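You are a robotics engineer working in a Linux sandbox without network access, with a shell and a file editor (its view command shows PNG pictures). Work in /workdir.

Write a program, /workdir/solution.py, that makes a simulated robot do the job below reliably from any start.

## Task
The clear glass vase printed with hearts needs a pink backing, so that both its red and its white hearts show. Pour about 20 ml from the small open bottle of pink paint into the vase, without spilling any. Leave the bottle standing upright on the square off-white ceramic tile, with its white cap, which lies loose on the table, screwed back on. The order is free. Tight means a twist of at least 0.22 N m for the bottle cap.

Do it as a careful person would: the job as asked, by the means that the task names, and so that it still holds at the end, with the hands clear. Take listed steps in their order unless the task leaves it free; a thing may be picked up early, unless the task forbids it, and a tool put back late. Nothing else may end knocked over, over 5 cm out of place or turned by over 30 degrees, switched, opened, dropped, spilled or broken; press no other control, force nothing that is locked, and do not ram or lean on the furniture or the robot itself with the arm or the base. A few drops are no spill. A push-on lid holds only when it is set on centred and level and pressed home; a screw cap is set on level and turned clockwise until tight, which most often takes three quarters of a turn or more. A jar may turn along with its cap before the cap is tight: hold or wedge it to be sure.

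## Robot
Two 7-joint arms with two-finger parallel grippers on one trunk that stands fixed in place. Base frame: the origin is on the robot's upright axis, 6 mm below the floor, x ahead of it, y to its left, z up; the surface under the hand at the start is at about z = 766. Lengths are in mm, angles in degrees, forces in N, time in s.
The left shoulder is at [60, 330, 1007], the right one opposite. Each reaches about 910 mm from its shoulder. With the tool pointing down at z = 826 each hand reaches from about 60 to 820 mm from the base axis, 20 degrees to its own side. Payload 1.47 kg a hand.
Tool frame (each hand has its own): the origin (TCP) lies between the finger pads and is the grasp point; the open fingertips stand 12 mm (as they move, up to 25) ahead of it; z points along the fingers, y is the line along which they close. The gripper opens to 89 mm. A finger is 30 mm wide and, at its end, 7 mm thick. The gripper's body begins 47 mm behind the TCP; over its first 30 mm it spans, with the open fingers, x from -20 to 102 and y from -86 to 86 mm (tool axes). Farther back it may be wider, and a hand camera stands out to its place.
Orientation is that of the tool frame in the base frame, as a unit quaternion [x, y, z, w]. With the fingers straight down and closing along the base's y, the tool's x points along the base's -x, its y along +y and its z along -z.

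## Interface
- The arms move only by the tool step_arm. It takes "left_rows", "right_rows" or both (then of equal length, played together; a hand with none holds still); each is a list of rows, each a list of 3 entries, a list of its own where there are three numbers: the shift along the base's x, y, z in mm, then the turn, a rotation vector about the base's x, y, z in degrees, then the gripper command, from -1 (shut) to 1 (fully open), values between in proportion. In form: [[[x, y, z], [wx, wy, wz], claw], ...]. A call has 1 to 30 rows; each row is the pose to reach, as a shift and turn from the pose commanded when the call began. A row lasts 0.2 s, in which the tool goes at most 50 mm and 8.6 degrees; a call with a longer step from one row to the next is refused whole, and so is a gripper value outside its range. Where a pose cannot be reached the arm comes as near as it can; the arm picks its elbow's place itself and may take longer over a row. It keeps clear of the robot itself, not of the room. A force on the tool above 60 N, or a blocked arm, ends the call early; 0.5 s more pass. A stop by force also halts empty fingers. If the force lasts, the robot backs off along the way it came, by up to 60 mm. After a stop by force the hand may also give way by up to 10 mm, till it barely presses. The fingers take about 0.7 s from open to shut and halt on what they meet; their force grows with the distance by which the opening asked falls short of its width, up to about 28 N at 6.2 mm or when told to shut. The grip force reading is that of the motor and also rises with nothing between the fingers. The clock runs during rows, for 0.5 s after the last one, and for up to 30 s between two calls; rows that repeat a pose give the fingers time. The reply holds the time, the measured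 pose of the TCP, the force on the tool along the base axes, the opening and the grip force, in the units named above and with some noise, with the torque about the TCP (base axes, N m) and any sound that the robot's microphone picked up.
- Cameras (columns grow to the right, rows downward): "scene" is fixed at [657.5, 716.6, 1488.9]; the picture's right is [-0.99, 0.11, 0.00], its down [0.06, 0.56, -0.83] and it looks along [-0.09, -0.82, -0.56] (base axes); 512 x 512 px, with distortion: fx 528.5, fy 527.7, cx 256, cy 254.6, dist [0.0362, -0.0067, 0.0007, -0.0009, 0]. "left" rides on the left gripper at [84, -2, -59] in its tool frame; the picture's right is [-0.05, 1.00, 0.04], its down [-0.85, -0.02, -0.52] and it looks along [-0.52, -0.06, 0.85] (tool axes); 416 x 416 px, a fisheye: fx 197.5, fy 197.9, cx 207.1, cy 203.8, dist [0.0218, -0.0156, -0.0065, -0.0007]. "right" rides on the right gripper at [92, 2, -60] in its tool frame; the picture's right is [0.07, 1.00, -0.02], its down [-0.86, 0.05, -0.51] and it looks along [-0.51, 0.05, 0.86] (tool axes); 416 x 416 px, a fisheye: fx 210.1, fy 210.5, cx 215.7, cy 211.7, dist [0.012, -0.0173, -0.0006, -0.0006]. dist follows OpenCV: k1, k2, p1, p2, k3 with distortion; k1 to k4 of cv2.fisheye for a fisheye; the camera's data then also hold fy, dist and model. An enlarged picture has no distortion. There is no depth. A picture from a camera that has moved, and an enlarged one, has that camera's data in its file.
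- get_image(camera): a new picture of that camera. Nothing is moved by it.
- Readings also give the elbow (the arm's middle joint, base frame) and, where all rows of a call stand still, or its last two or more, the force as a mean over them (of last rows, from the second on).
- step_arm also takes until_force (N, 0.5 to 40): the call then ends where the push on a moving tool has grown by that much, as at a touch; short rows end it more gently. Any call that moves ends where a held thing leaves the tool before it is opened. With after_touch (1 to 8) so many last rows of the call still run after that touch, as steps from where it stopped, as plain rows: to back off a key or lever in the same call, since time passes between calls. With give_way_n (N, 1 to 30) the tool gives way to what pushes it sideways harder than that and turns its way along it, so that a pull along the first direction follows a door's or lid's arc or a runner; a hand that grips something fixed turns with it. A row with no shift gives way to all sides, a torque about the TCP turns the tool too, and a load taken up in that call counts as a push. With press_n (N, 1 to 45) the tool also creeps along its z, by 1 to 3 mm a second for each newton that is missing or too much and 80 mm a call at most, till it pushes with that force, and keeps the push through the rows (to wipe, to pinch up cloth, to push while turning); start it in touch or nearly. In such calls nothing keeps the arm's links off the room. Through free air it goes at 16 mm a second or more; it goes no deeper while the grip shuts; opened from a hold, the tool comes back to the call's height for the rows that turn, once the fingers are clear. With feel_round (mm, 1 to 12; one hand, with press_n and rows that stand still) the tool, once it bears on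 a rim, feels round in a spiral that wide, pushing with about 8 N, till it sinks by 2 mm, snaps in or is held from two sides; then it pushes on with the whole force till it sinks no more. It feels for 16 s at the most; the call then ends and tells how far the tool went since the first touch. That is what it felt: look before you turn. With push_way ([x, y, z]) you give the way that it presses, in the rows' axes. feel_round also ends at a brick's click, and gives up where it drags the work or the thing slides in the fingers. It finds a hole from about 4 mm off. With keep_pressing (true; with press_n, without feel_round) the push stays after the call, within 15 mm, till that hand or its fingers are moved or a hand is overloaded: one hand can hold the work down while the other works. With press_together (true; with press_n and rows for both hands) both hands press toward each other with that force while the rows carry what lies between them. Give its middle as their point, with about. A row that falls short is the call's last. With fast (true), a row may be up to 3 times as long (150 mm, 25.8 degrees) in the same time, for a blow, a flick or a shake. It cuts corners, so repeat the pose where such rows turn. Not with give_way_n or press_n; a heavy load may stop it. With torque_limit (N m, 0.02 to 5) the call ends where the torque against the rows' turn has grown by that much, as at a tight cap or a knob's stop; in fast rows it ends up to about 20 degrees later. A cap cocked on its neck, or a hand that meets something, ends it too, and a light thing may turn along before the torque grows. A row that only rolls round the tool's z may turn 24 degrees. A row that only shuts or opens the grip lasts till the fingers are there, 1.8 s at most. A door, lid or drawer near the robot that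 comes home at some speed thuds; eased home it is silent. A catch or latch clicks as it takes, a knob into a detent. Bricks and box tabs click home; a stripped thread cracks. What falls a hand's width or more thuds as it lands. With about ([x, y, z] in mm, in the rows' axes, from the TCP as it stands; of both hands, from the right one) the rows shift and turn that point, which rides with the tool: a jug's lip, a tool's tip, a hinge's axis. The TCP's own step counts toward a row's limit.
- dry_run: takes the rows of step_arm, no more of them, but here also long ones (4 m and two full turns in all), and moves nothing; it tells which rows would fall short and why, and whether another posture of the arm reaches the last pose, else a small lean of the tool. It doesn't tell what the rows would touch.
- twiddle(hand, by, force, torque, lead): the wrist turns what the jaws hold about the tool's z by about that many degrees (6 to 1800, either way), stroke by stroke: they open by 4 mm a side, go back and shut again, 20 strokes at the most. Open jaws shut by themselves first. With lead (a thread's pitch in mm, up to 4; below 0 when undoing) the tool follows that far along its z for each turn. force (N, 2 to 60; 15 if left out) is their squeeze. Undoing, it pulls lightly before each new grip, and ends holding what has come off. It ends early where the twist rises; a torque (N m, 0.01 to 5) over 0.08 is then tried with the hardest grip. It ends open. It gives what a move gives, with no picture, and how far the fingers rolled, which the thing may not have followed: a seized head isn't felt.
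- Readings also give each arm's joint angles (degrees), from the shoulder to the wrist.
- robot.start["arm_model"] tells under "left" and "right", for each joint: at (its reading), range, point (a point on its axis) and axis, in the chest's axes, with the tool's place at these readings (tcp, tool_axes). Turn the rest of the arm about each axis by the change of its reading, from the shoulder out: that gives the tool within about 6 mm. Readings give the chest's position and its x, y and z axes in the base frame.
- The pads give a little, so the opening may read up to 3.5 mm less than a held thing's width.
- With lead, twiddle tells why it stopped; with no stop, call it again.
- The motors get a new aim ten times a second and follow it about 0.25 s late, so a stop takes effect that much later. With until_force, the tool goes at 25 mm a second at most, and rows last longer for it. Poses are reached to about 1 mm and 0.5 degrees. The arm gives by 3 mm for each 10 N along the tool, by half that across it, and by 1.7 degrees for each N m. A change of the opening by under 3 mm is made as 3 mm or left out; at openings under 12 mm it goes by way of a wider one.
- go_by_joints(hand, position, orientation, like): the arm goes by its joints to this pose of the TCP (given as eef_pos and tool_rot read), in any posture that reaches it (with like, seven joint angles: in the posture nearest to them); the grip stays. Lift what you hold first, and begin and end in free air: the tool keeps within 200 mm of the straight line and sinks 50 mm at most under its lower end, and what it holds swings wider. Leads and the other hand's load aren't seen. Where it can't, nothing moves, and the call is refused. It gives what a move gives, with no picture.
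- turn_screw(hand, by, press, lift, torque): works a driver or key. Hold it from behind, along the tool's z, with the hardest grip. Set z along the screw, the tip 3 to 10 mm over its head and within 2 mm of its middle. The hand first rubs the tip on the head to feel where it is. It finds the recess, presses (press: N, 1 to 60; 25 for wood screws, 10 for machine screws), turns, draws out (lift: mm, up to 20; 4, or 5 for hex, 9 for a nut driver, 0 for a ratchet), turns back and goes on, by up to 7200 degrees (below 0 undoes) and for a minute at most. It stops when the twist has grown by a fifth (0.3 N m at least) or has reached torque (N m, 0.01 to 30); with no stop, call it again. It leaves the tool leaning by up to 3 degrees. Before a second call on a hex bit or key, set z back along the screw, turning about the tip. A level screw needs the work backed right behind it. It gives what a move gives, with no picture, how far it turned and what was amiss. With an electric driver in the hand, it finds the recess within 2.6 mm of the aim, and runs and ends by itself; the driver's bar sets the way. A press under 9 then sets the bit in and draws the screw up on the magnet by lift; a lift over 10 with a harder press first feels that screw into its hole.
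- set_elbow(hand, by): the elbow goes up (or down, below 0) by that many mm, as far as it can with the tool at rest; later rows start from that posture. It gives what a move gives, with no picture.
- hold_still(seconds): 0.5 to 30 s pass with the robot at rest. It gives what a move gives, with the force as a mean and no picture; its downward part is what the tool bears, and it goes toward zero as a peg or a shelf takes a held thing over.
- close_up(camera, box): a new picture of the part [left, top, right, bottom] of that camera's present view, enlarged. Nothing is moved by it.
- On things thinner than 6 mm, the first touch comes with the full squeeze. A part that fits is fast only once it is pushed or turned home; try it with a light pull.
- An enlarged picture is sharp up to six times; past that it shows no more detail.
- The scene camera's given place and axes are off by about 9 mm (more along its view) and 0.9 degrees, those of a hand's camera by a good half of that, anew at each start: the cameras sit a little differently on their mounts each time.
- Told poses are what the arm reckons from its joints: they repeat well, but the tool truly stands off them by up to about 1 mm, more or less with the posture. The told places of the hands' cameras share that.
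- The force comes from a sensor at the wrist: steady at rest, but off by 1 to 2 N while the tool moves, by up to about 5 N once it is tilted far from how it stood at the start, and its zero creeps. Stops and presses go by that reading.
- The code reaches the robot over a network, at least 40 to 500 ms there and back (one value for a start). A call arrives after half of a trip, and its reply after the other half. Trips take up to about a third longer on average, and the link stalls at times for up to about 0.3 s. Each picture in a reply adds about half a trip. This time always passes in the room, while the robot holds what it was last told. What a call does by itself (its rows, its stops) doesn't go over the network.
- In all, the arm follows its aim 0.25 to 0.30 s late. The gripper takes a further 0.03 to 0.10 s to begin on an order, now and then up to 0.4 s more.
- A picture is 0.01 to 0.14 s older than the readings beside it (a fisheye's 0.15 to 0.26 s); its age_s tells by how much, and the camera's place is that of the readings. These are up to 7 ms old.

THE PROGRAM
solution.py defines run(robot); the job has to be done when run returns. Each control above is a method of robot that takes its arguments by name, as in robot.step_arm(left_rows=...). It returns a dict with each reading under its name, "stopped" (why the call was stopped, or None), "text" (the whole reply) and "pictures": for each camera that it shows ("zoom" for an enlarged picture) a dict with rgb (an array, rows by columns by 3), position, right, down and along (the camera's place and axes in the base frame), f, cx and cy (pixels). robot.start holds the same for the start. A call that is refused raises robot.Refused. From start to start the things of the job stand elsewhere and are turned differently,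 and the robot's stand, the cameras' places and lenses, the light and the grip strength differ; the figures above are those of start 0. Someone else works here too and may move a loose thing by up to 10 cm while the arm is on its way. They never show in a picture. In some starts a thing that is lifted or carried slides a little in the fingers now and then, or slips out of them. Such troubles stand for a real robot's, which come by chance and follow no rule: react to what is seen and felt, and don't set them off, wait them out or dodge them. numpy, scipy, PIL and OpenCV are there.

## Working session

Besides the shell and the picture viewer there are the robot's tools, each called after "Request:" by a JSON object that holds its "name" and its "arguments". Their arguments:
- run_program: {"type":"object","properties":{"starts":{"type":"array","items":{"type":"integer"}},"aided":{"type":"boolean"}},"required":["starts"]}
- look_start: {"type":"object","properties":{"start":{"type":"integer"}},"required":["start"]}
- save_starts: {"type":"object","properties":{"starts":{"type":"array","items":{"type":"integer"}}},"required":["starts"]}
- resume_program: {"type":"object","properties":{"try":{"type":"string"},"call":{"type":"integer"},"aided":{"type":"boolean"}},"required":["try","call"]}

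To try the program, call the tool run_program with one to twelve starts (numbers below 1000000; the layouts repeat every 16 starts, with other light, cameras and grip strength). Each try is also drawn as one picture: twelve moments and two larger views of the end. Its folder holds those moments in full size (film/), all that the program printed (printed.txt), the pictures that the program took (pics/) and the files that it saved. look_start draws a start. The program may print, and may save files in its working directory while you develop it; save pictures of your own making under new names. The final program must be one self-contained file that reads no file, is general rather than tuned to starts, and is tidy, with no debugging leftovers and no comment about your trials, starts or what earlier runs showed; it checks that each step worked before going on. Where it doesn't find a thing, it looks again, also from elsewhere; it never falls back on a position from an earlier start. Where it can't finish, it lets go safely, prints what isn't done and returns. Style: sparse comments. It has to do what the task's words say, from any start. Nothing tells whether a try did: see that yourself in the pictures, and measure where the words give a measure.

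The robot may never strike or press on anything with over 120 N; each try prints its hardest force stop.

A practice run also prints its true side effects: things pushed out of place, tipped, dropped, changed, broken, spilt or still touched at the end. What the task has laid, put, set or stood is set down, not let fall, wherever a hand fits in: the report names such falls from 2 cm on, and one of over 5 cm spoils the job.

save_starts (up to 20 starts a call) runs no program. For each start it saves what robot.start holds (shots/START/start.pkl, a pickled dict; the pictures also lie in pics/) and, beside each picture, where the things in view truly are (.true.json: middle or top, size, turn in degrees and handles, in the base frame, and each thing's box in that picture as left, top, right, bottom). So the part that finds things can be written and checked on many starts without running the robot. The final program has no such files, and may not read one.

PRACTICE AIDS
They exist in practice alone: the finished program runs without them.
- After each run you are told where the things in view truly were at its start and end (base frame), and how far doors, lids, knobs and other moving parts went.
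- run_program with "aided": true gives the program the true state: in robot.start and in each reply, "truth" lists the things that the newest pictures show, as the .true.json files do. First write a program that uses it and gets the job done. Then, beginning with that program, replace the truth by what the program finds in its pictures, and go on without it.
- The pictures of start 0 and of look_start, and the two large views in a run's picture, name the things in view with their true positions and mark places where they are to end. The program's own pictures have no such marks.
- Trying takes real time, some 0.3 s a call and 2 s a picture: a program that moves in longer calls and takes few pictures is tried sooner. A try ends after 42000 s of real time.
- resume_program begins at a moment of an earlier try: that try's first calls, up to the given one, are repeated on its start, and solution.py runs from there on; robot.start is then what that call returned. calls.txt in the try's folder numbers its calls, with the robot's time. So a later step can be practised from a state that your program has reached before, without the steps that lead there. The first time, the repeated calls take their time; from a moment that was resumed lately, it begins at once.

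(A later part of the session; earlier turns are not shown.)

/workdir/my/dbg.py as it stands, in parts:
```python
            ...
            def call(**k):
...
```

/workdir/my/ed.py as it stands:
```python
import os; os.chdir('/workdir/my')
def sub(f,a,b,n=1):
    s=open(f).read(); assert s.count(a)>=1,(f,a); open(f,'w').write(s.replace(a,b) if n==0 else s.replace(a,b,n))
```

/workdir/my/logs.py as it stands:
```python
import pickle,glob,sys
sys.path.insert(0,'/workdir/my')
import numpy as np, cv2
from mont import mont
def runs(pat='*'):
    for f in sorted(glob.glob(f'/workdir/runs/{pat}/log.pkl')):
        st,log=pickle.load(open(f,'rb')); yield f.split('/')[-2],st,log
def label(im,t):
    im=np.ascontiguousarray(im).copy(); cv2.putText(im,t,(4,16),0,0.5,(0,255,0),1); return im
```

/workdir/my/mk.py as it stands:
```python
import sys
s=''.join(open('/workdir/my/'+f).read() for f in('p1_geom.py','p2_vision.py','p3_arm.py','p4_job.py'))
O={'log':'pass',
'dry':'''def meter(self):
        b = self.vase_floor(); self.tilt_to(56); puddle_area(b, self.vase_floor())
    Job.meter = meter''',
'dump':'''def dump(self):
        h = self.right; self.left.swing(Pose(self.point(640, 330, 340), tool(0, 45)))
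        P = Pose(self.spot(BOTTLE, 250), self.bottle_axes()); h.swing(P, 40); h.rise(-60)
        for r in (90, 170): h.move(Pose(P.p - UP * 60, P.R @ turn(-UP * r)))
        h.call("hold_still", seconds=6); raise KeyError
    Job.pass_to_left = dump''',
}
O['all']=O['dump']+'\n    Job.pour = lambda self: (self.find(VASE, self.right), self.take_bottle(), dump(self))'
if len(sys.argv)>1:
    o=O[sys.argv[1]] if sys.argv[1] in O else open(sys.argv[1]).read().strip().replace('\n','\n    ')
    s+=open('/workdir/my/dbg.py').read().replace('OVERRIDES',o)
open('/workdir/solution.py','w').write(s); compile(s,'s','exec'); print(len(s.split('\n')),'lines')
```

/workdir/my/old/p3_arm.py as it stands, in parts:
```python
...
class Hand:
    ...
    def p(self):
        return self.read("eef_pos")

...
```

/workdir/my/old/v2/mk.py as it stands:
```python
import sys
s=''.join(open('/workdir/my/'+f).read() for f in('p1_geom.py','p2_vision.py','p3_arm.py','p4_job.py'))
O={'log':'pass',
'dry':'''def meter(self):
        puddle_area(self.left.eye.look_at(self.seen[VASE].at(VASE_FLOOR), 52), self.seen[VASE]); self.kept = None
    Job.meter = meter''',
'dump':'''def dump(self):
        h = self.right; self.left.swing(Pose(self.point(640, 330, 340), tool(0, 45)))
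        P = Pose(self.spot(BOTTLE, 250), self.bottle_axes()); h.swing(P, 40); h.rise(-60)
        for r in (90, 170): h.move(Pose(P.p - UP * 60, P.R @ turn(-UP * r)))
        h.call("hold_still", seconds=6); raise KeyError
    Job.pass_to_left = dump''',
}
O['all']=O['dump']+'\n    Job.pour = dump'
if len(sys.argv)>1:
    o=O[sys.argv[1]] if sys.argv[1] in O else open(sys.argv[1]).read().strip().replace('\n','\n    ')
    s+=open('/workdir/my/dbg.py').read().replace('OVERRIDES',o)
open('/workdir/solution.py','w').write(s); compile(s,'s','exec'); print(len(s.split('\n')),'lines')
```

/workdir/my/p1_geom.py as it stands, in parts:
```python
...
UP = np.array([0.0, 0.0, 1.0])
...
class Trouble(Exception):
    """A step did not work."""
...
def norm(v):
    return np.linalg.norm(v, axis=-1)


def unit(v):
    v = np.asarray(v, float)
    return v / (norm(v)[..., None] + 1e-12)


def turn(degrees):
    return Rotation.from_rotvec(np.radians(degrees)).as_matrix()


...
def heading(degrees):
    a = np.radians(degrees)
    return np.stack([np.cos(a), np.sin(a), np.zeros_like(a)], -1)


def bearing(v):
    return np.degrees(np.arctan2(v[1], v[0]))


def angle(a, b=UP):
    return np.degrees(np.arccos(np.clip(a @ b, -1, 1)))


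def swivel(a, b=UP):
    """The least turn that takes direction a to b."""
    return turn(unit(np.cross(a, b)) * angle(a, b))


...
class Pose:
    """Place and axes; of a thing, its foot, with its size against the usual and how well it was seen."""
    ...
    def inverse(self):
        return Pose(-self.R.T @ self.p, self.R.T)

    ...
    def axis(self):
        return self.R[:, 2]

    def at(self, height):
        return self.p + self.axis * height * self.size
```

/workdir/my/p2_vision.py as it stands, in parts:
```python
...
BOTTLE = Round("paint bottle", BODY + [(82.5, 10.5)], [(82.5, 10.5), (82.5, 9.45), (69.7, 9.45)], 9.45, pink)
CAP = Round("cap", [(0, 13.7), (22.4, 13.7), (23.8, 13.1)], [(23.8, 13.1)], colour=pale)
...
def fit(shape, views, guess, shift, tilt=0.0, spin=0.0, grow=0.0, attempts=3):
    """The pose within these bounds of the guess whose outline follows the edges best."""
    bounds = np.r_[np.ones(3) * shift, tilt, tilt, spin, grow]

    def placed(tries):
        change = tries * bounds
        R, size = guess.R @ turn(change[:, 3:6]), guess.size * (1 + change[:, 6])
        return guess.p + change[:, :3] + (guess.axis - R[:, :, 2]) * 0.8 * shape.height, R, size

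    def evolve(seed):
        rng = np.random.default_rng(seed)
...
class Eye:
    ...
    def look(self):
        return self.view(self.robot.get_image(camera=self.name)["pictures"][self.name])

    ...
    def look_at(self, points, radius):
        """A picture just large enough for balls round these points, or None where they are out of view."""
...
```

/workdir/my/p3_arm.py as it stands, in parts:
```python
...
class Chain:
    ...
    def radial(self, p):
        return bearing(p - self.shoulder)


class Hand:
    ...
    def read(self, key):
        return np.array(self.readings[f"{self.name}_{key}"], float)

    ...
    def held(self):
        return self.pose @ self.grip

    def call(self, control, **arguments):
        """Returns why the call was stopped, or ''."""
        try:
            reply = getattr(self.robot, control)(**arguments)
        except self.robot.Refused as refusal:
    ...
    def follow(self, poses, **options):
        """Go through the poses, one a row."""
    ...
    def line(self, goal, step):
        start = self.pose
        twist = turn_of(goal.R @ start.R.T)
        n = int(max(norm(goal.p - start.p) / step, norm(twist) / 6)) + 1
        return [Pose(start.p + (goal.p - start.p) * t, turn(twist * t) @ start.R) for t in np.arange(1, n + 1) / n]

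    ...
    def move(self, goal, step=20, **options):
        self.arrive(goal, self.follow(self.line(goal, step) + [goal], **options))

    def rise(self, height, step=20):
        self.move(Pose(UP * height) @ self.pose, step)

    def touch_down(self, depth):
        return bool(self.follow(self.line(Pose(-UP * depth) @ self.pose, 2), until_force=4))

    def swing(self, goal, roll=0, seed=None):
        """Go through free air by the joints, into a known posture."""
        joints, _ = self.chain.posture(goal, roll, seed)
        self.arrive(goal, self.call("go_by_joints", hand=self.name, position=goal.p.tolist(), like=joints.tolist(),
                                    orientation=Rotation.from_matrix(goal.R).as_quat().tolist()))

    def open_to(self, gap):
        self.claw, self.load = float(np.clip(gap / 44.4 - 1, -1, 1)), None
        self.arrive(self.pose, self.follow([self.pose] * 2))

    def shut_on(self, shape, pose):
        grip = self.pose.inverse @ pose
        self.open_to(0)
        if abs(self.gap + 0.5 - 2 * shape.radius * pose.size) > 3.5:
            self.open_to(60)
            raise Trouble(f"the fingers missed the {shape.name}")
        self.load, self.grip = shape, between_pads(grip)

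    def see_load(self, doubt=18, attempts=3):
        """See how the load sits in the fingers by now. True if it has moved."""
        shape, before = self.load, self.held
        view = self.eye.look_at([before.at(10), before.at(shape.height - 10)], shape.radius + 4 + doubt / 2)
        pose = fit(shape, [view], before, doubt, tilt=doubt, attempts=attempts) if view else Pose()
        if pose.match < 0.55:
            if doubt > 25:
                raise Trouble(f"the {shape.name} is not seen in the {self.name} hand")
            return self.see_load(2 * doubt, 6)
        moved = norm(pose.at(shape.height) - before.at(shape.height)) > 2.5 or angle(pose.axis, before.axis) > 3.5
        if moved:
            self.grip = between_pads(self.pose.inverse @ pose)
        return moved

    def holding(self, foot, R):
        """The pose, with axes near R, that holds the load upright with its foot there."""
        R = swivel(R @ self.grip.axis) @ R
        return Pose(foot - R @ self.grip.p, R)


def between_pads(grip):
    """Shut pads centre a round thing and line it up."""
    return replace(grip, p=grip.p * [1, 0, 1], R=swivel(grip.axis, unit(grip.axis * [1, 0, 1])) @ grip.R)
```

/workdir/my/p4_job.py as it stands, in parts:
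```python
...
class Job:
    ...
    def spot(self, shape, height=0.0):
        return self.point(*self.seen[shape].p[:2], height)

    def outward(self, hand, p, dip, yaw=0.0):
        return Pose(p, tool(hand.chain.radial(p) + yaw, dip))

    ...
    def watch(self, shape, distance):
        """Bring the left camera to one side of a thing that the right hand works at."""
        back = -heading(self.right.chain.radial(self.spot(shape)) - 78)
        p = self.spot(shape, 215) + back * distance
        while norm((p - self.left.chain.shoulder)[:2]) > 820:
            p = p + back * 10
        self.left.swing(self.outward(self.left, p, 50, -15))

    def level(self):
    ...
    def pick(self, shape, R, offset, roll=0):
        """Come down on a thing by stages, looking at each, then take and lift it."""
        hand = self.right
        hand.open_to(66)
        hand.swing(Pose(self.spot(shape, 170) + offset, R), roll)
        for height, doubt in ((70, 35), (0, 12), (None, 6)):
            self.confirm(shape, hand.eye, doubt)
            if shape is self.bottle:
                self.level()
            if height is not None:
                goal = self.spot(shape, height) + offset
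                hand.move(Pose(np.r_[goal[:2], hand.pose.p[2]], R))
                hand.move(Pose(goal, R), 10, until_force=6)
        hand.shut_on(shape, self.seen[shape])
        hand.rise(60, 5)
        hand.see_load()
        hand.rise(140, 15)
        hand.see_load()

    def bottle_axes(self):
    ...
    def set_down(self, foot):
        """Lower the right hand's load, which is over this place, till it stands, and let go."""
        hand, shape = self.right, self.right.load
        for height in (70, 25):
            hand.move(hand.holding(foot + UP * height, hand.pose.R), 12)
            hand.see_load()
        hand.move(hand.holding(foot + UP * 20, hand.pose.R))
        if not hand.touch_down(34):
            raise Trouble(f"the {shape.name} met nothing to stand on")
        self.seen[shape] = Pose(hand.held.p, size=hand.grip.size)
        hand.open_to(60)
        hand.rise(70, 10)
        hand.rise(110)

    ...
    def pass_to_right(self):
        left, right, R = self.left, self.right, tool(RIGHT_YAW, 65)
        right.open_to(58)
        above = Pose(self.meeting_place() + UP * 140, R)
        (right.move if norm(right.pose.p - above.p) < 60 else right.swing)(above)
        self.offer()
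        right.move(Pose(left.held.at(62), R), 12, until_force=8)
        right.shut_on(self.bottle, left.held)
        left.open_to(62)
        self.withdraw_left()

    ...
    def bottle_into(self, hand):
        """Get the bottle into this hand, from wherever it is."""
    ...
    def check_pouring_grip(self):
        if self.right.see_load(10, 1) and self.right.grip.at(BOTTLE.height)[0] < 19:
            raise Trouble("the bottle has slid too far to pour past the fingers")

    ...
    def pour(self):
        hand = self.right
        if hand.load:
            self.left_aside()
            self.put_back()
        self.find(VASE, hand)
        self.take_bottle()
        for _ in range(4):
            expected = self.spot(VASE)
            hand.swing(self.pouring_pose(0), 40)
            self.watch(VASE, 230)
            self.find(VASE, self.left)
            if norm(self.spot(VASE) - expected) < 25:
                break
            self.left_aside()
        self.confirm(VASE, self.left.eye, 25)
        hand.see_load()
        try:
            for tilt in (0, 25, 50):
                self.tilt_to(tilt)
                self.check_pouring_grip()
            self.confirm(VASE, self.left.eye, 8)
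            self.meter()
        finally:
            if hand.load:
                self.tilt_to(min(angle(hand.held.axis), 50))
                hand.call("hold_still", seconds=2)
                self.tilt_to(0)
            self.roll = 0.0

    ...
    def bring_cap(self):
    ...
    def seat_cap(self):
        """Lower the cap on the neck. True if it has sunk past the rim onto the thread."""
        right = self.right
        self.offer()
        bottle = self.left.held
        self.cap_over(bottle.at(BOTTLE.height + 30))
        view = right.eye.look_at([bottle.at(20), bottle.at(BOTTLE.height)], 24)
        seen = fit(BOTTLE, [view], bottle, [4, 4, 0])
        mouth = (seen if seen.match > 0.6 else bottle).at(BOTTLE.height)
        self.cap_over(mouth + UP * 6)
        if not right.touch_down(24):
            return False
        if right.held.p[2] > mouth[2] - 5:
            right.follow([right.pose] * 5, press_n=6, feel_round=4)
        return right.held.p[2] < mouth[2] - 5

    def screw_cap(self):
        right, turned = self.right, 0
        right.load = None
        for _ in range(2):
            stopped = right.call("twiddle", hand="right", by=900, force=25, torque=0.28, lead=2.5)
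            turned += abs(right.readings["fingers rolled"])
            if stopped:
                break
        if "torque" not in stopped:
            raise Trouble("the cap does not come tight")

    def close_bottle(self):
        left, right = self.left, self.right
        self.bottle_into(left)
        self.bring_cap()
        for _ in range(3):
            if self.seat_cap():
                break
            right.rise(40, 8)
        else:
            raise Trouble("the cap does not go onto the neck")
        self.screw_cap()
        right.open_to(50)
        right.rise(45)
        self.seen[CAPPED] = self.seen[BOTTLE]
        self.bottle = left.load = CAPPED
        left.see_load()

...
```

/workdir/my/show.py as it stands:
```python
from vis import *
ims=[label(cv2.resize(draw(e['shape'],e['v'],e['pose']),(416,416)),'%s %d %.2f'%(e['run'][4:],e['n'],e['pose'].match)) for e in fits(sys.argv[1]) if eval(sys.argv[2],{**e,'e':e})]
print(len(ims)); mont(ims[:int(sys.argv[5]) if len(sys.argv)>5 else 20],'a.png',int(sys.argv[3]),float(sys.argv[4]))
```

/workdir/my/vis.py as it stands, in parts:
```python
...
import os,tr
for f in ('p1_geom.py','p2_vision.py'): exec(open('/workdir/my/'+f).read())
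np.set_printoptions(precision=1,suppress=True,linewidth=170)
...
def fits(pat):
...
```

```bash
cd /workdir/runs && sed -n 18,75p 015_start100/log.txt | cut -c1-150; echo; sed -n 20,90p 015_start104/log.txt | cut -c1-150 | grep -v '> '; echo; tail -32 015_start103/log.txt | head -14| cut -c1-150; grep -h tile 015_start104/log.txt; grep -h fingers 015_start104/log.txt
```

```text
 25  30.0 > level
 25  30.0 table 753.3 size 1.000 [754.0, 837.0]
 28  37.5 fit paint bottle confirm measure [ 794.6 -160.4  753.3] tilt 0.0 size 1.000 match 0.97 err [ 0.6 -0.4 -0.2] 0
 28  37.5 > level
 28  37.5 table 753.3 size 1.000 [754.0, 837.0]
 31  43.2 fit paint bottle confirm measure [ 793.8 -160.4  753.3] tilt 0.0 size 1.004 match 0.93 err [-0.2 -0.4 -0. ] 0
 31  43.2 > level
 31  43.2 table 753.9 size 0.999 [754.0, 837.0]
 33  48.2 STOP step_arm stopped in row 10 (right hand): the held thing left the tool; the commanded pose is now th [791.4, -160.0, 850.5] 20.4 88.8
 33  48.2 > back_off
 34  51.4 > pour
 35  52.3 > put_back
 36  53.4 > set_down
 38  56.5 fit paint bottle g see_load [ 812.1 -160.   808.3] tilt 15.4 size 0.999 match 0.59 err [ 6.1  0.3 22.2] 1
 38  56.5 SLID right paint bottle [-18.1  -0.    5.8] 15.4
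 40  59.1 fit paint bottle g see_load [ 771.5 -160.9  763.6] tilt 15.4 size 0.999 match 0.81 err [0.4 0.1 3.5] 15
 40  59.1 SLID right paint bottle [-13.3  -0.   13. ] 15.5
 42  64.8 STOP step_arm stopped in row 12 (right hand): the force on the tool changed by as much as was asked; the [791.4, -160.3, 845.3] 20.0 88.8
 45  70.9 > find
 46  70.9 fit vase looks measure [ 904.2 -166.   753.9] tilt 0.0 size 1.007 match 0.91 err [ 1.2 -0.   1.4] 0
 46  70.9 > take_bottle
 46  70.9 > find
 47  70.9 fit paint bottle looks measure [ 795.5 -158.6  753.9] tilt 0.0 size 1.001 match 0.92 err [1.5 0.4 0.4] 0
 48  73.8 > pick
 51  76.3 fit paint bottle confirm measure [ 795.  -159.2  753.9] tilt 0.0 size 1.001 match 0.93 err [ 1.  -0.2  0.4] 0
 51  76.3 > level
 51  76.3 table 753.9 size 0.999 [754.0, 837.0]
 54  83.4 fit paint bottle confirm measure [ 794.4 -159.3  753.9] tilt 0.0 size 0.997 match 0.97 err [ 0.4 -0.3  0.3] 0
 54  83.4 > level
 54  83.4 table 753.9 size 0.999 [754.0, 837.0]
 57  89.2 fit paint bottle confirm measure [ 793.6 -159.8  753.9] tilt 0.0 size 1.003 match 0.94 err [-0.4 -0.8  0.5] 0
 57  89.2 > level
 57  89.2 table 753.9 size 0.999 [754.0, 837.0]
 60  95.2 fit paint bottle g see_load [ 794.1 -159.   813.8] tilt 0.9 size 0.999 match 0.93 err [ 0.5 -0.2  0.2] 0
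 62  99.2 fit paint bottle g see_load [ 794.1 -159.6  954.6] tilt 0.9 size 0.999 match 0.95 err [-0.6 -0.8  1.1] 0
 64 104.8 > find
 65 104.8 fit vase looks measure [ 903.9 -166.8  753.9] tilt 0.0 size 0.992 match 0.84 err [ 0.9 -0.8  0.3] 0
 66 104.8 fit vase confirm measure [ 903.8 -167.3  753.9] tilt 0.0 size 0.993 match 0.83 err [ 0.8 -1.3  0.3] 0
 67 104.8 fit paint bottle g see_load [ 904.7 -165.9  951.8] tilt 0.7 size 0.999 match 0.93 err [ 0.2 -0.1  0.2] 0
 69 109.1 fit paint bottle g see_load [ 904.7 -167.8  949.5] tilt 0.9 size 0.999 match 0.90 err [ 0.1 -0.8  0.9] 0
 71 111.9 fit paint bottle g see_load [ 907.2 -202.   939.9] tilt 24.6 size 0.999 match 0.90 err [-0.1  0.   0.6] 25
 73 114.8 fit paint bottle g see_load [ 919.5 -227.5  928.7] tilt 49.4 size 0.999 match 0.88 err [-0.5 -0.   0.7] 50
 74 114.8 fit vase confirm measure [ 902.4 -165.3  753.9] tilt 0.0 size 1.007 match 0.91 err [-0.6  0.7  1.4] 0
 77 117.7 puddle 0.0 kept 48.0 tilt 56.0 []
 80 125.5 > close_bottle
 80 125.5 > pass_to_left
 84 133.7 fit paint bottle g see_load [575.2 -59.1 953.2] tilt 0.9 size 0.999 match 0.93 err [-0.   0.3  0.6] 0
 86 137.7 fit paint bottle g see_load [575.5 -59.1 953.3] tilt 0.8 size 0.999 match 0.94 err [0.2 0.3 0.7] 0
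 91 145.6 fit paint bottle g see_load [575.5 -59.7 952.2] tilt 0.9 size 0.999 match 0.95 err [ 0.7 -0.3 -0.3] 0
 91 145.6 > bring_cap
 93 151.9 > find
 94 151.9 fit cap looks measure [ 487.7 -101.   753.9] tilt 0.0 size 1.005 match 1.00 err [ 0.7  1.  -0.1] 0
 94 151.9 > pick
 97 155.5 fit cap confirm measure [ 487.8 -101.3  753.9] tilt 0.0 size 1.004 match 1.00 err [ 0.8  0.7 -0.1] 0
100 162.3 fit cap confirm measure [ 487.2 -101.7  753.9] tilt 0.0 size 0.999 match 0.97 err [ 0.2  0.3 -0.2] 0
103 168.0 fit cap confirm measure [ 486.7 -102.7  753.9] tilt 0.0 size 0.998 match 0.88 err [-0.3 -0.7 -0.2] 0
106 173.8 fit cap g see_load [ 486.3 -102.2  813.4] tilt 0.9 size 0.998 match 0.90 err [-0.8 -0.3 -0.7] 0
108 177.5 fit cap g see_load [ 485.8 -102.1  953. ] tilt 1.6 size 0.998 match 0.89 err [-0.5 -0.3  0. ] 0

 28  40.2 fit paint bottle confirm measure [ 687.9 -251.1  752.5] tilt 0.0 size 1.011 match 0.99 err [-1.1 -0.1 -2.6] 0
 28  40.2 table 754.9 size 0.995 [756.0, 839.0]
 31  46.1 fit paint bottle confirm measure [ 688.4 -251.4  754.9] tilt 0.0 size 1.001 match 1.00 err [-0.6 -0.4 -0.5] 0
 31  46.1 table 755.6 size 0.994 [756.0, 839.0]
 34  52.6 fit paint bottle g see_load [ 689.8 -252.   798.8] tilt 2.7 size 0.994 match 0.76 err [0.8 0.  8. ] 1
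 34  52.6 SLID right paint bottle [-16.4  -0.    6.6] 2.7
 36  56.8 fit paint bottle g see_load [ 685.1 -251.1  930.4] tilt 1.1 size 0.994 match 0.97 err [-1.1 -0.2 -0.4] 1
 36  56.8 SLID right paint bottle [-7.  -0.   4.6] 3.8
 39  62.7 fit vase looks measure [ 854.5 -260.2  755.6] tilt 0.0 size 1.009 match 0.83 err [ 3.5 -4.2  0.3] 0
 40  62.7 fit vase confirm measure [ 853.4 -260.9  755.6] tilt 0.0 size 1.000 match 0.87 err [ 2.4 -4.9 -0.4] 0
 41  62.7 fit paint bottle g see_load [ 844.9 -253.8  957. ] tilt 1.1 size 0.994 match 0.98 err [-1.3  0.2 -0.8] 0
 43  67.3 fit paint bottle g see_load [ 853.4 -261.7  954.4] tilt 0.6 size 0.994 match 0.96 err [-0.7 -0.3  0.6] 1
 45  70.3 fit paint bottle g see_load [ 852.6 -295.7  943.5] tilt 24.9 size 0.994 match 0.95 err [-1.3  0.7  0.9] 25
 47  73.5 fit paint bottle g see_load [ 862.7 -322.4  934.3] tilt 50.3 size 0.994 match 0.90 err [-0.3  1.   0.6] 51
 48  73.5 fit vase confirm measure [ 853.3 -260.2  755.6] tilt 0.0 size 1.010 match 0.87 err [ 2.3 -4.2  0.4] 0
 51  76.8 puddle 0.0 kept 48.0 tilt 55.8 []
 58  92.6 fit paint bottle g see_load [577.3 -59.5 956.4] tilt 2.9 size 0.994 match 0.94 err [-0.5 -1.4  0.6] 3
 60  96.7 fit paint bottle g see_load [577.3 -59.5 956.2] tilt 2.7 size 0.994 match 0.95 err [-0.5 -1.4  0.4] 3
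 65 105.0 fit paint bottle g see_load [574.5 -59.8 956.3] tilt 0.9 size 0.994 match 0.95 err [0.4 0.6 0.6] 1
 68 111.5 fit cap looks measure [ 497.8 -215.8  755.6] tilt 0.0 size 1.014 match 0.99 err [-2.2  0.2 -0.2] 0
 71 115.1 fit cap confirm measure [ 498.2 -215.8  755.6] tilt 0.0 size 1.014 match 1.00 err [-1.8  0.2 -0.2] 0
 74 122.2 fit cap confirm measure [ 498.6 -216.1  755.6] tilt 0.0 size 1.006 match 0.97 err [-1.4 -0.1 -0.3] 0
 77 128.1 fit cap confirm measure [ 498.6 -216.7  755.6] tilt 0.0 size 1.012 match 0.94 err [-1.4 -0.7 -0.2] 0
 80 134.1 fit cap g see_load [ 498.8 -217.2  797.9] tilt 0.3 size 1.012 match 0.81 err [-1.3 -0.2 -1. ] 1
 80 134.1 SLID right cap [ 0.1 -0.  17.6] 0.1
 81 136.9 STOP step_arm stopped in row 7 (right hand): the held thing left the tool; the commanded pose is now the [498.5, -216.9, 933.5] 0.0 32.8
 86 145.1 fit cap looks measure [ 485.2 -186.8  755.6] tilt 0.0 size 1.011 match 0.39 err [ 30.2 -25.8  -0.2] 0
 91 150.8 fit cap confirm measure [ 453.2 -160.8  755.6] tilt 0.0 size 1.012 match 0.91 err [-1.8  0.2 -0.2] 0
 94 158.8 fit cap confirm measure [ 453.5 -161.1  755.6] tilt 0.0 size 1.006 match 0.97 err [-1.5 -0.1 -0.3] 0
 97 164.6 fit cap confirm measure [ 453.9 -161.6  755.6] tilt 0.0 size 1.012 match 0.96 err [-1.1 -0.6 -0.2] 0
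100 170.6 fit cap g see_load [ 453.  -161.7  814.4] tilt 0.9 size 1.012 match 0.95 err [-2.2 -1.8 -1.5] 0
100 170.6 SLID right cap [-1.4  0.   2. ] 0.9
102 174.4 fit cap g see_load [ 453.2 -161.4  955.1] tilt 0.8 size 1.012 match 0.90 err [-1.9 -1.6 -0.8] 0
105 180.5 fit paint bottle g see_load [574.1 -61.8 956.5] tilt 0.4 size 0.994 match 0.93 err [-0.6 -0.6  0.7] 1
106 180.5 fit cap g see_load [ 575.4  -60.4 1075.7] tilt 0.5 size 1.012 match 0.94 err [-1.5 -1.5 -1.1] 0
108 183.8 fit paint bottle g seat_cap [571.9 -63.1 955.1] tilt 0.1 size 0.994 match 0.67 err [-3.1 -2.1 -0.7] 1
109 183.8 fit cap g see_load [ 574.7  -60.5 1067.5] tilt 0.7 size 1.012 match 0.93 err [-2.2 -1.6 -1.3] 0
111 190.0 STOP step_arm stopped in row 9 (right hand): the force on the tool changed by as much as was asked; the  [572.3, -63.5, 1063.2] 26.4 32.4
112 190.0 FEEL [-0.6, 1.6, -7.1]
112 196.4 STOP step_arm stopped in row 5 (right hand): it sank and bears again, or is held from two sides; the com [571.7, -62.1, 1053.4] 26.4 32.8
113 234.3 STOP twiddle the twist at the wrist rose to the torque asked for [573.6, -60.3, 1049.2] 40.0 32.0
113 234.3 twiddle {'fingers rolled': 457.0} [573.6, -60.3, 1049.2]
116 237.3 fit capped bottle g see_load [573.4 -57.3 953.2] tilt 0.5 size 0.994 match 0.93 err [-0.5  0.4  0.5] 1
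116 237.3 SLID left capped bottle [ 1.3 -0.  -2.2] 0.4
120 243.8 fit capped bottle g see_load [574.9 -60.7 956. ] tilt 0.2 size 0.994 match 0.93 err [-0.1  0.4  1.2] 1
128 263.2 fit tile looks measure [613.4 -13.9 755.6] tilt 0.0 size 1.042 match 0.97 err [ 5.4 -4.9 -0.2] 0
130 265.9 fit capped bottle g see_load [614.1 -12.  955.6] tilt 2.0 size 0.994 match 0.91 err [0.6 0.6 1.8] 1
132 268.0 fit tile confirm measure [611.6 -15.1 755.6] tilt 0.0 size 1.020 match 1.00 err [ 3.6 -6.1 -0.3] 0
133 268.0 fit capped bottle g see_load [613.4 -13.7 955.2] tilt 1.4 size 0.994 match 0.90 err [-0.   0.4  1.5] 0
135 271.7 fit tile confirm measure [611.5 -15.2 755.6] tilt 0.0 size 1.020 match 1.00 err [ 3.5 -6.2 -0.3] 0

 80 129.1 fit cap g see_load [ 457.3 -158.7  814.2] tilt 0.8 size 1.003 match 0.94 err [-0.9 -0.8 -0.7] 0
 82 132.8 fit cap g see_load [ 456.9 -159.   954.7] tilt 0.7 size 1.003 match 0.96 err [-1.2 -1.1 -0.3] 0
 83 135.7 > seat_cap
 83 135.7 > offer
 85 138.6 fit paint bottle g see_load [573.1 -56.7 952.4] tilt 2.1 size 0.999 match 0.96 err [-0.1  1.1 -1.2] 1
 86 138.6 fit cap g see_load [ 575.4  -59.5 1078. ] tilt 1.3 size 1.003 match 0.92 err [-0.8 -1.7 -0.9] 0
 88 141.7 fit paint bottle g seat_cap [573.1 -60.2 953.6] tilt 0.1 size 0.999 match 0.71 err [-0.9 -1.2  0.1] 1
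 89 141.7 fit cap g see_load [ 575.5  -59.3 1067.9] tilt 1.2 size 1.003 match 0.93 err [-0.7 -1.5 -0. ] 0
 91 148.5 STOP step_arm stopped in row 13 (right hand): the force on the tool changed by as much as was asked; the [572.8, -60.1, 1052.5] 26.2 32.0
 91 148.5 > screw_cap
 92 186.8 STOP twiddle the twist at the wrist rose to the torque asked for [574.3, -57.9, 1048.0] 40.0 32.0
 92 186.8 twiddle {'fingers rolled': 457.0} [574.3, -57.9, 1048.0]
 95 189.7 fit capped bottle g see_load [573.8 -57.4 950.5] tilt 0.9 size 0.999 match 0.89 err [-0.   0.2 -1.1] 1
 95 189.7 SLID left capped bottle [-1.8  0.  -3.9] 0.8
  9   0.0 fit tile <genexpr> measure [594.9   6.5 762. ] tilt 0.0 size 1.013 match 1.00 err [-13.1  15.5   6. ] 0
116 237.3 > stand_on_tile
128 263.2 fit tile looks measure [613.4 -13.9 755.6] tilt 0.0 size 1.042 match 0.97 err [ 5.4 -4.9 -0.2] 0
132 268.0 fit tile confirm measure [611.6 -15.1 755.6] tilt 0.0 size 1.020 match 1.00 err [ 3.6 -6.1 -0.3] 0
135 271.7 fit tile confirm measure [611.5 -15.2 755.6] tilt 0.0 size 1.020 match 1.00 err [ 3.5 -6.2 -0.3] 0
138 275.4 fit tile confirm measure [613.5 -14.1 755.6] tilt 0.0 size 1.042 match 0.87 err [ 5.5 -5.1 -0.2] 0
148 291.4 fit tile confirm measure [611.9 -15.7 755.6] tilt 0.0 size 1.043 match 0.89 err [ 3.9 -6.7 -0.2] 0
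 14  13.2 fit fingers survey calibrate [ 700.6  157.9 1098.2] tilt 135.0 size 1.000 match 0.99 err
 14  13.2 fit fingers survey calibrate [ 700.3  158.1 1098.3] tilt 135.6 size 1.000 match 0.99 err
 19  21.9 fit fingers survey calibrate [ 695.9 -118.3 1106.9] tilt 134.9 size 1.000 match 0.99 err
 19  21.9 fit fingers survey calibrate [ 696.1 -118.  1106.8] tilt 134.3 size 1.000 match 1.00 err
113 234.3 twiddle {'fingers rolled': 457.0} [573.6, -60.3, 1049.2]
```

```bash
cd /workdir/my && python - <<'E'
from ed import sub
sub('p2_vision.py','''    """The pose within these bounds of the guess whose outline follows the edges best."""
    bounds = np.r_[np.ones(3) * shift, tilt, tilt, spin, grow]''','''    """The pose whose outline follows the edges best, within these bounds along the guess's own axes."""
    bounds = np.r_[np.ones(3) * shift, np.ones(2) * tilt, spin, grow]''')
sub('p2_vision.py','guess.p + change[:, :3] + (guess.axis','guess.p + change[:, :3] @ guess.R.T + (guess.axis')
s=open('p3_arm.py').read()
i=s.index('    def shut_on'); 
s=s[:i]+'''    def shut_on(self, shape, pose):
        grip = self.pose.inverse @ pose
        self.open_to(0)
        if not 2 * shape.r[-2] * pose.size - 4 < self.gap < 2 * shape.radius * pose.size + 3:
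            self.open_to(60)
            raise Trouble(f"the fingers missed the {shape.name}")
        self.load, self.grip = shape, between_pads(grip)

    def see_load(self):
        """See how the load sits in the fingers by now. Returns how far it has slid."""
        shape, before = self.load, self.held
        for sag, doubt, attempts in ((0, 6, 1), (14, 22, 6)):
            guess = Pose(-UP * sag * before.axis[2] ** 2) @ before
            guess = self.pose @ between_pads(self.pose.inverse @ guess)
            view = self.eye.look_at([guess.at(10), before.at(shape.height - 10)], shape.radius + 6 + doubt / 2)
            pose = fit(shape, [view or self.eye.look()], guess, [doubt, 3, 1.3 * doubt], [3, doubt], attempts=attempts)
            grip = between_pads(self.pose.inverse @ pose)
            slid = max(norm(grip.at(h) - self.grip.at(h)) for h in (shape.height / 2, shape.height))
            if pose.match > 0.83 and slid < 4:
                break
        if pose.match < 0.6:
            raise Trouble(f"the {shape.name} is not seen in the {self.name} hand")
        if slid < 2:
            return 0
        self.grip = grip
        return slid

    def holding(self, foot, R):
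        """The pose, with axes near R, that holds the load upright with its foot there."""
        R = swivel(R @ self.grip.axis) @ R
        return Pose(foot - R @ self.grip.p, R)


def between_pads(grip):
    """Shut pads centre a round thing and line it up."""
    return replace(grip, p=grip.p * [1, 0, 1], R=turn([0, bearing(grip.axis[[2, 0]]), 0]))
'''
s=s.replace('''        return self.pose @ self.grip
''','''        return self.pose @ self.grip

    @property
    def grip_height(self):
        return self.grip.inverse.p[2]
''')
open('p3_arm.py','w').write(s)
E
cat > t11.py <<'E'
from vis import *
for e in fits('015*'):
    if (e['run'][-3:],e['n']) in (('104',34),('104',80),('100',38),('100',40),('100',60),('100',91),('100',106)):
        g=e['guess']; t=e['truth']; v=e['v']
        y=unit(np.cross(g.axis,v.pose.p-g.p)); g=replace(g,R=np.column_stack([np.cross(y,g.axis),y,g.axis]))
        for sag,d,a in((0,6,1),(14,22,6)):
            t0=time.time(); f=fit(e['shape'],e['views'],Pose(-UP*sag)@g,[d,3,1.3*d],[3,d],attempts=a)
            print(e['run'],e['n'],d,'%.2f %.2f'%(e['pose'].match,f.match),f.at(t['size'][2]/2)-t['centre'],'%.1f'%angle(f.axis),t['tilt'],'%.1fs'%(time.time()-t0))
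E
python t11.py; python show.py '015*' 'kind!="puddle" and (str(args[0])=="([4, 4, 0],)" or (run[-3:],n) in (("100",38),("104",80)))' 3 0.8
```

```text
015_start100 38 6 0.59 0.47 [-7.2  2.7 32.6] 3.7 1 0.4s
015_start100 38 22 0.59 0.80 [0.5 0.3 0.3] 1.0 1 1.6s
015_start100 40 6 0.81 0.54 [ 8.2 -2.1 13. ] 6.5 15 0.3s
015_start100 40 22 0.81 0.82 [ 0.3 -0.3  0.6] 14.7 15 1.7s
015_start100 60 6 0.93 0.93 [ 0.5 -0.2  0.2] 0.9 0 0.3s
015_start100 60 22 0.93 0.93 [ 0.5 -0.2  0.1] 0.9 0 1.7s
015_start100 91 6 0.95 0.95 [ 0.7 -0.3 -0.3] 0.8 0 0.2s
015_start100 91 22 0.95 0.95 [ 0.7 -0.3 -0.3] 0.9 0 1.3s
015_start100 106 6 0.90 0.90 [-0.8 -0.3 -0.7] 0.9 0 0.2s
015_start100 106 22 0.90 0.90 [-0.8 -0.3 -0.7] 0.9 0 1.0s
015_start104 34 6 0.76 0.64 [-5.2  2.7 17.8] 5.0 1 0.3s
015_start104 34 22 0.76 0.96 [-0.9  0.5 -0.1] 0.3 1 1.6s
015_start104 80 6 0.81 0.63 [-6.  -0.  17.8] 6.1 1 0.2s
015_start104 80 22 0.81 0.81 [-1.3 -0.2 -1. ] 0.3 1 1.1s
6
```

View /workdir/my/a.png

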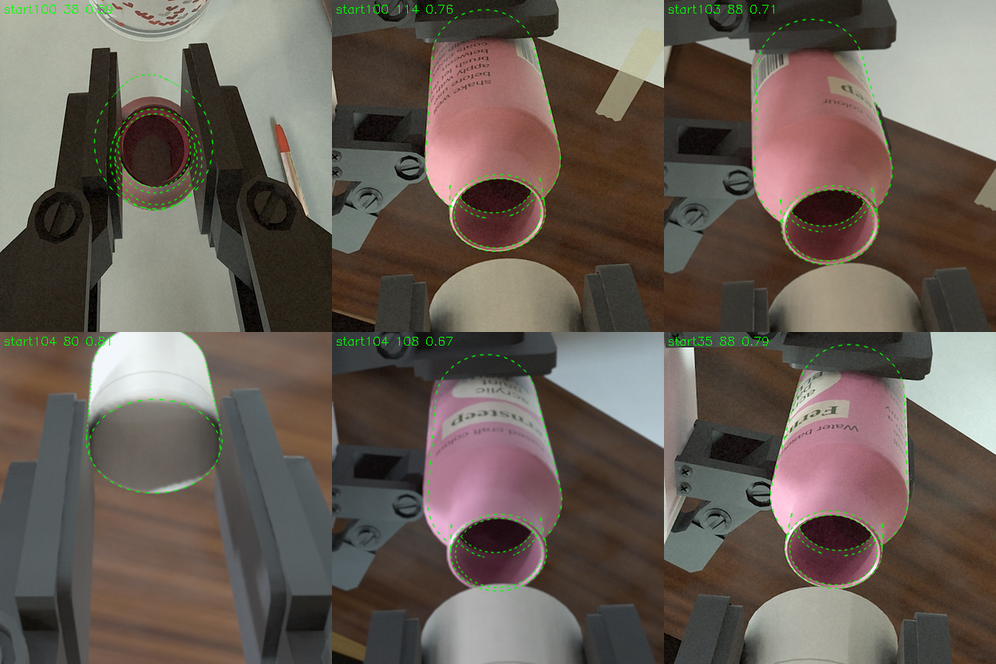

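```bash
cd /workdir/my && cat > t11.py <<'E'
from vis import *
last=None
for e in fits('015*'):
    if e['kind']=='paint bottle' and str(e['args'][0])=="([4, 4, 0],)":
        f=fit(BOTTLE,e['views'],e['guess'],4,3); f2=fit(BOTTLE,[e['v'],last['v']],e['guess'],5,3)
        print(e['run'],'belief',e['guess'].at(82.5),'left',last['pose'].at(82.5),'right',e['pose'].at(82.5),'free %.2f'%f.match,f.at(82.5),'both %.2f'%f2.match,f2.at(82.5),e['truth']['centre'])
    elif e['kind']=='paint bottle': last=e
E
python t11.py; cd ../runs; for r in 015_start100 015_start103 015_start104 015_start35; do grep -A12 'g seat_cap' $r/log.txt | grep -E 'STOP|fit cap g' | sed -E 's/(STOP [a-z_]+).*(\[[0-9. ,-]+\]) .*/\1 \2/' | cut -c1-120; done
```

```text
015_start100 belief [ 574.6  -60.8 1037. ] left [ 575.3  -60.7 1035.6] right [ 574.7  -60.4 1037. ] free 0.79 [ 575.2  -60.1 1037.9] both 1.47 [ 575.2  -60.1 1037.8] [574.0, -60.0, 995.0]
015_start103 belief [ 575.3  -59.6 1036.1] left [ 574.8  -59.1 1034.7] right [ 573.1  -60.3 1036.1] free 0.79 [ 574.   -59.9 1037.4] both 1.39 [ 574.7  -59.5 1038.3] [574.0, -59.0, 995.0]
015_start104 belief [ 574.6  -60.6 1037.1] left [ 574.7  -61.5 1038.4] right [ 571.9  -63.2 1037.1] free 0.76 [ 574.1  -61.2 1041.1] both 1.43 [ 574.3  -61.2 1038.6] [575.0, -61.0, 997.0]
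015_start35 belief [ 575.   -60.  1038.5] left [ 574.8  -60.2 1038.5] right [ 574.3  -60.5 1038.5] free 0.81 [ 575.2  -60.1 1039.9] both 1.72 [ 574.4  -60.5 1038.6] [575.0, -60.0, 997.0]
115 185.9 fit cap g see_load [ 574.2  -60.5 1066.4] tilt 0.7 size 0.998 match 0.88 err [-0.8 -0.6 -0.6] 1
117 191.5 STOP step_arm [576.1, -60.6, 1064.1]
118 198.6 STOP step_arm [573.7, -58.6, 1054.6]
119 236.4 STOP twiddle [573.5, -57.5, 1049.6]
 89 141.7 fit cap g see_load [ 575.5  -59.3 1067.9] tilt 1.2 size 1.003 match 0.93 err [-0.7 -1.5 -0. ] 0
 91 148.5 STOP step_arm [572.8, -60.1, 1052.5]
 92 186.8 STOP twiddle [574.3, -57.9, 1048.0]
109 183.8 fit cap g see_load [ 574.7  -60.5 1067.5] tilt 0.7 size 1.012 match 0.93 err [-2.2 -1.6 -1.3] 0
111 190.0 STOP step_arm [572.3, -63.5, 1063.2]
112 196.4 STOP step_arm [571.7, -62.1, 1053.4]
113 234.3 STOP twiddle [573.6, -60.3, 1049.2]
 89 155.1 fit cap g see_load [ 575.5  -60.  1068. ] tilt 2.0 size 0.992 match 0.92 err [-0.8 -0.2 -0.1] 1
 91 162.1 STOP step_arm [574.3, -60.4, 1058.0]
 92 200.2 STOP twiddle [575.9, -58.6, 1055.3]
```

```bash
cd /workdir/my && python - <<'E'
from ed import sub
f='p4_job.py'
sub(f,'seen = fit(BOTTLE, [view], bottle, [4, 4, 0])','seen = fit(BOTTLE, [view], bottle, 4, tilt=3)')
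sub(f,'''        back = -heading(self.right.chain.radial(self.spot(shape)) - 78)
        p = self.spot(shape, 215) + back * distance
        while norm((p - self.left.chain.shoulder)[:2]) > 820:
            p = p + back * 10
        self.left.swing(self.outward(self.left, p, 50, -15))
''','''        above = self.spot(shape, 215)
        places = [above + heading(self.right.chain.radial(above) + side) * (distance + more)
                  for side in np.arange(102.0, 20, -6) for more in range(0, 100, 10)]
        p = min(places, key=lambda p: max(abs(norm((p - self.left.chain.shoulder)[:2]) - 650), 170))
        self.left.swing(self.outward(self.left, p, 50, -15))
''')
sub(f,'''        hand.rise(60, 5)
        hand.see_load()
        hand.rise(140, 15)
        hand.see_load()
''','''        stopped = hand.follow(hand.line(Pose(UP * 60) @ hand.pose, 5))
        if stopped or hand.see_load() > 6:
            self.let_go(65)
            raise Trouble(f"the {shape.name} slid in the fingers")
        hand.rise(140, 15)
        hand.see_load()
''')
sub(f,'''        """Lower the right hand's load, which is over this place, till it stands, and let go."""
        hand, shape = self.right, self.right.load
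        for height in (70, 25):
            hand.move(hand.holding(foot + UP * height, hand.pose.R), 12)
            hand.see_load()
        hand.move(hand.holding(foot + UP * 20, hand.pose.R))
        if not hand.touch_down(34):
''','''        hand = self.right
        for height in (70, 30, 20):
            hand.see_load()
            hand.move(hand.holding(foot + UP * height, hand.pose.R), 12)
        self.let_go(34)

    def let_go(self, depth):
        """Lower the right hand's load till it stands, and leave it there."""
        hand, shape = self.right, self.right.load
        if not hand.touch_down(depth):
''')
sub(f,"right.move(Pose(left.held.at(62), R), 12, until_force=8)","right.move(Pose(left.held.at(min(left.grip_height + 53, self.bottle.height + 4)), R), 12, until_force=8)")
sub(f,'''        if self.right.see_load(10, 1) and self.right.grip.at(BOTTLE.height)[0] < 19:
''','''        if self.right.see_load() and self.right.grip.at(BOTTLE.height)[0] < 19:
''')
sub(f,'''        if self.right.see_load() and self.right.grip.at(BOTTLE.height)[0] < 19:
''','''        self.right.see_load()
        if self.right.grip.at(BOTTLE.height)[0] < 19:
''')
sub(f,'''        hand.see_load()
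        try:
            for tilt in (0, 25, 50):''','''        self.check_pouring_grip()
        try:
            for tilt in (25, 50):''')
sub(f,'''        self.bottle_into(left)
        self.bring_cap()
''','''        if left.load and left.grip_height > 30:
            self.bottle_into(right)
        self.bottle_into(left)
        self.bring_cap()
''')
sub(f,'''        bottle = self.left.held
        self.cap_over''','''        if self.left.grip_height > 30:
            raise Trouble("the bottle has slid too deep into the left hand")
        bottle = self.left.held
        self.cap_over''')
sub(f,'''        if "torque" not in stopped:
            raise Trouble("the cap does not come tight")
''','''        if "torque" not in stopped:
            raise Trouble("the cap does not come tight")
        if turned < 240:
            right.call("twiddle", hand="right", by=-(turned + 360), force=25, lead=-2.5)
            right.shut_on(CAP, right.held)
        return turned >= 240
''')
sub(f,'''    def screw_cap(self):
''','''    def screw_cap(self):
        """True if the cap has come tight; one that jams early is cocked, and is taken off again."""
''')
sub(f,"            if self.seat_cap():","            if self.seat_cap() and self.screw_cap():")
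E
python mk.py log
```

```text
1043 lines
```

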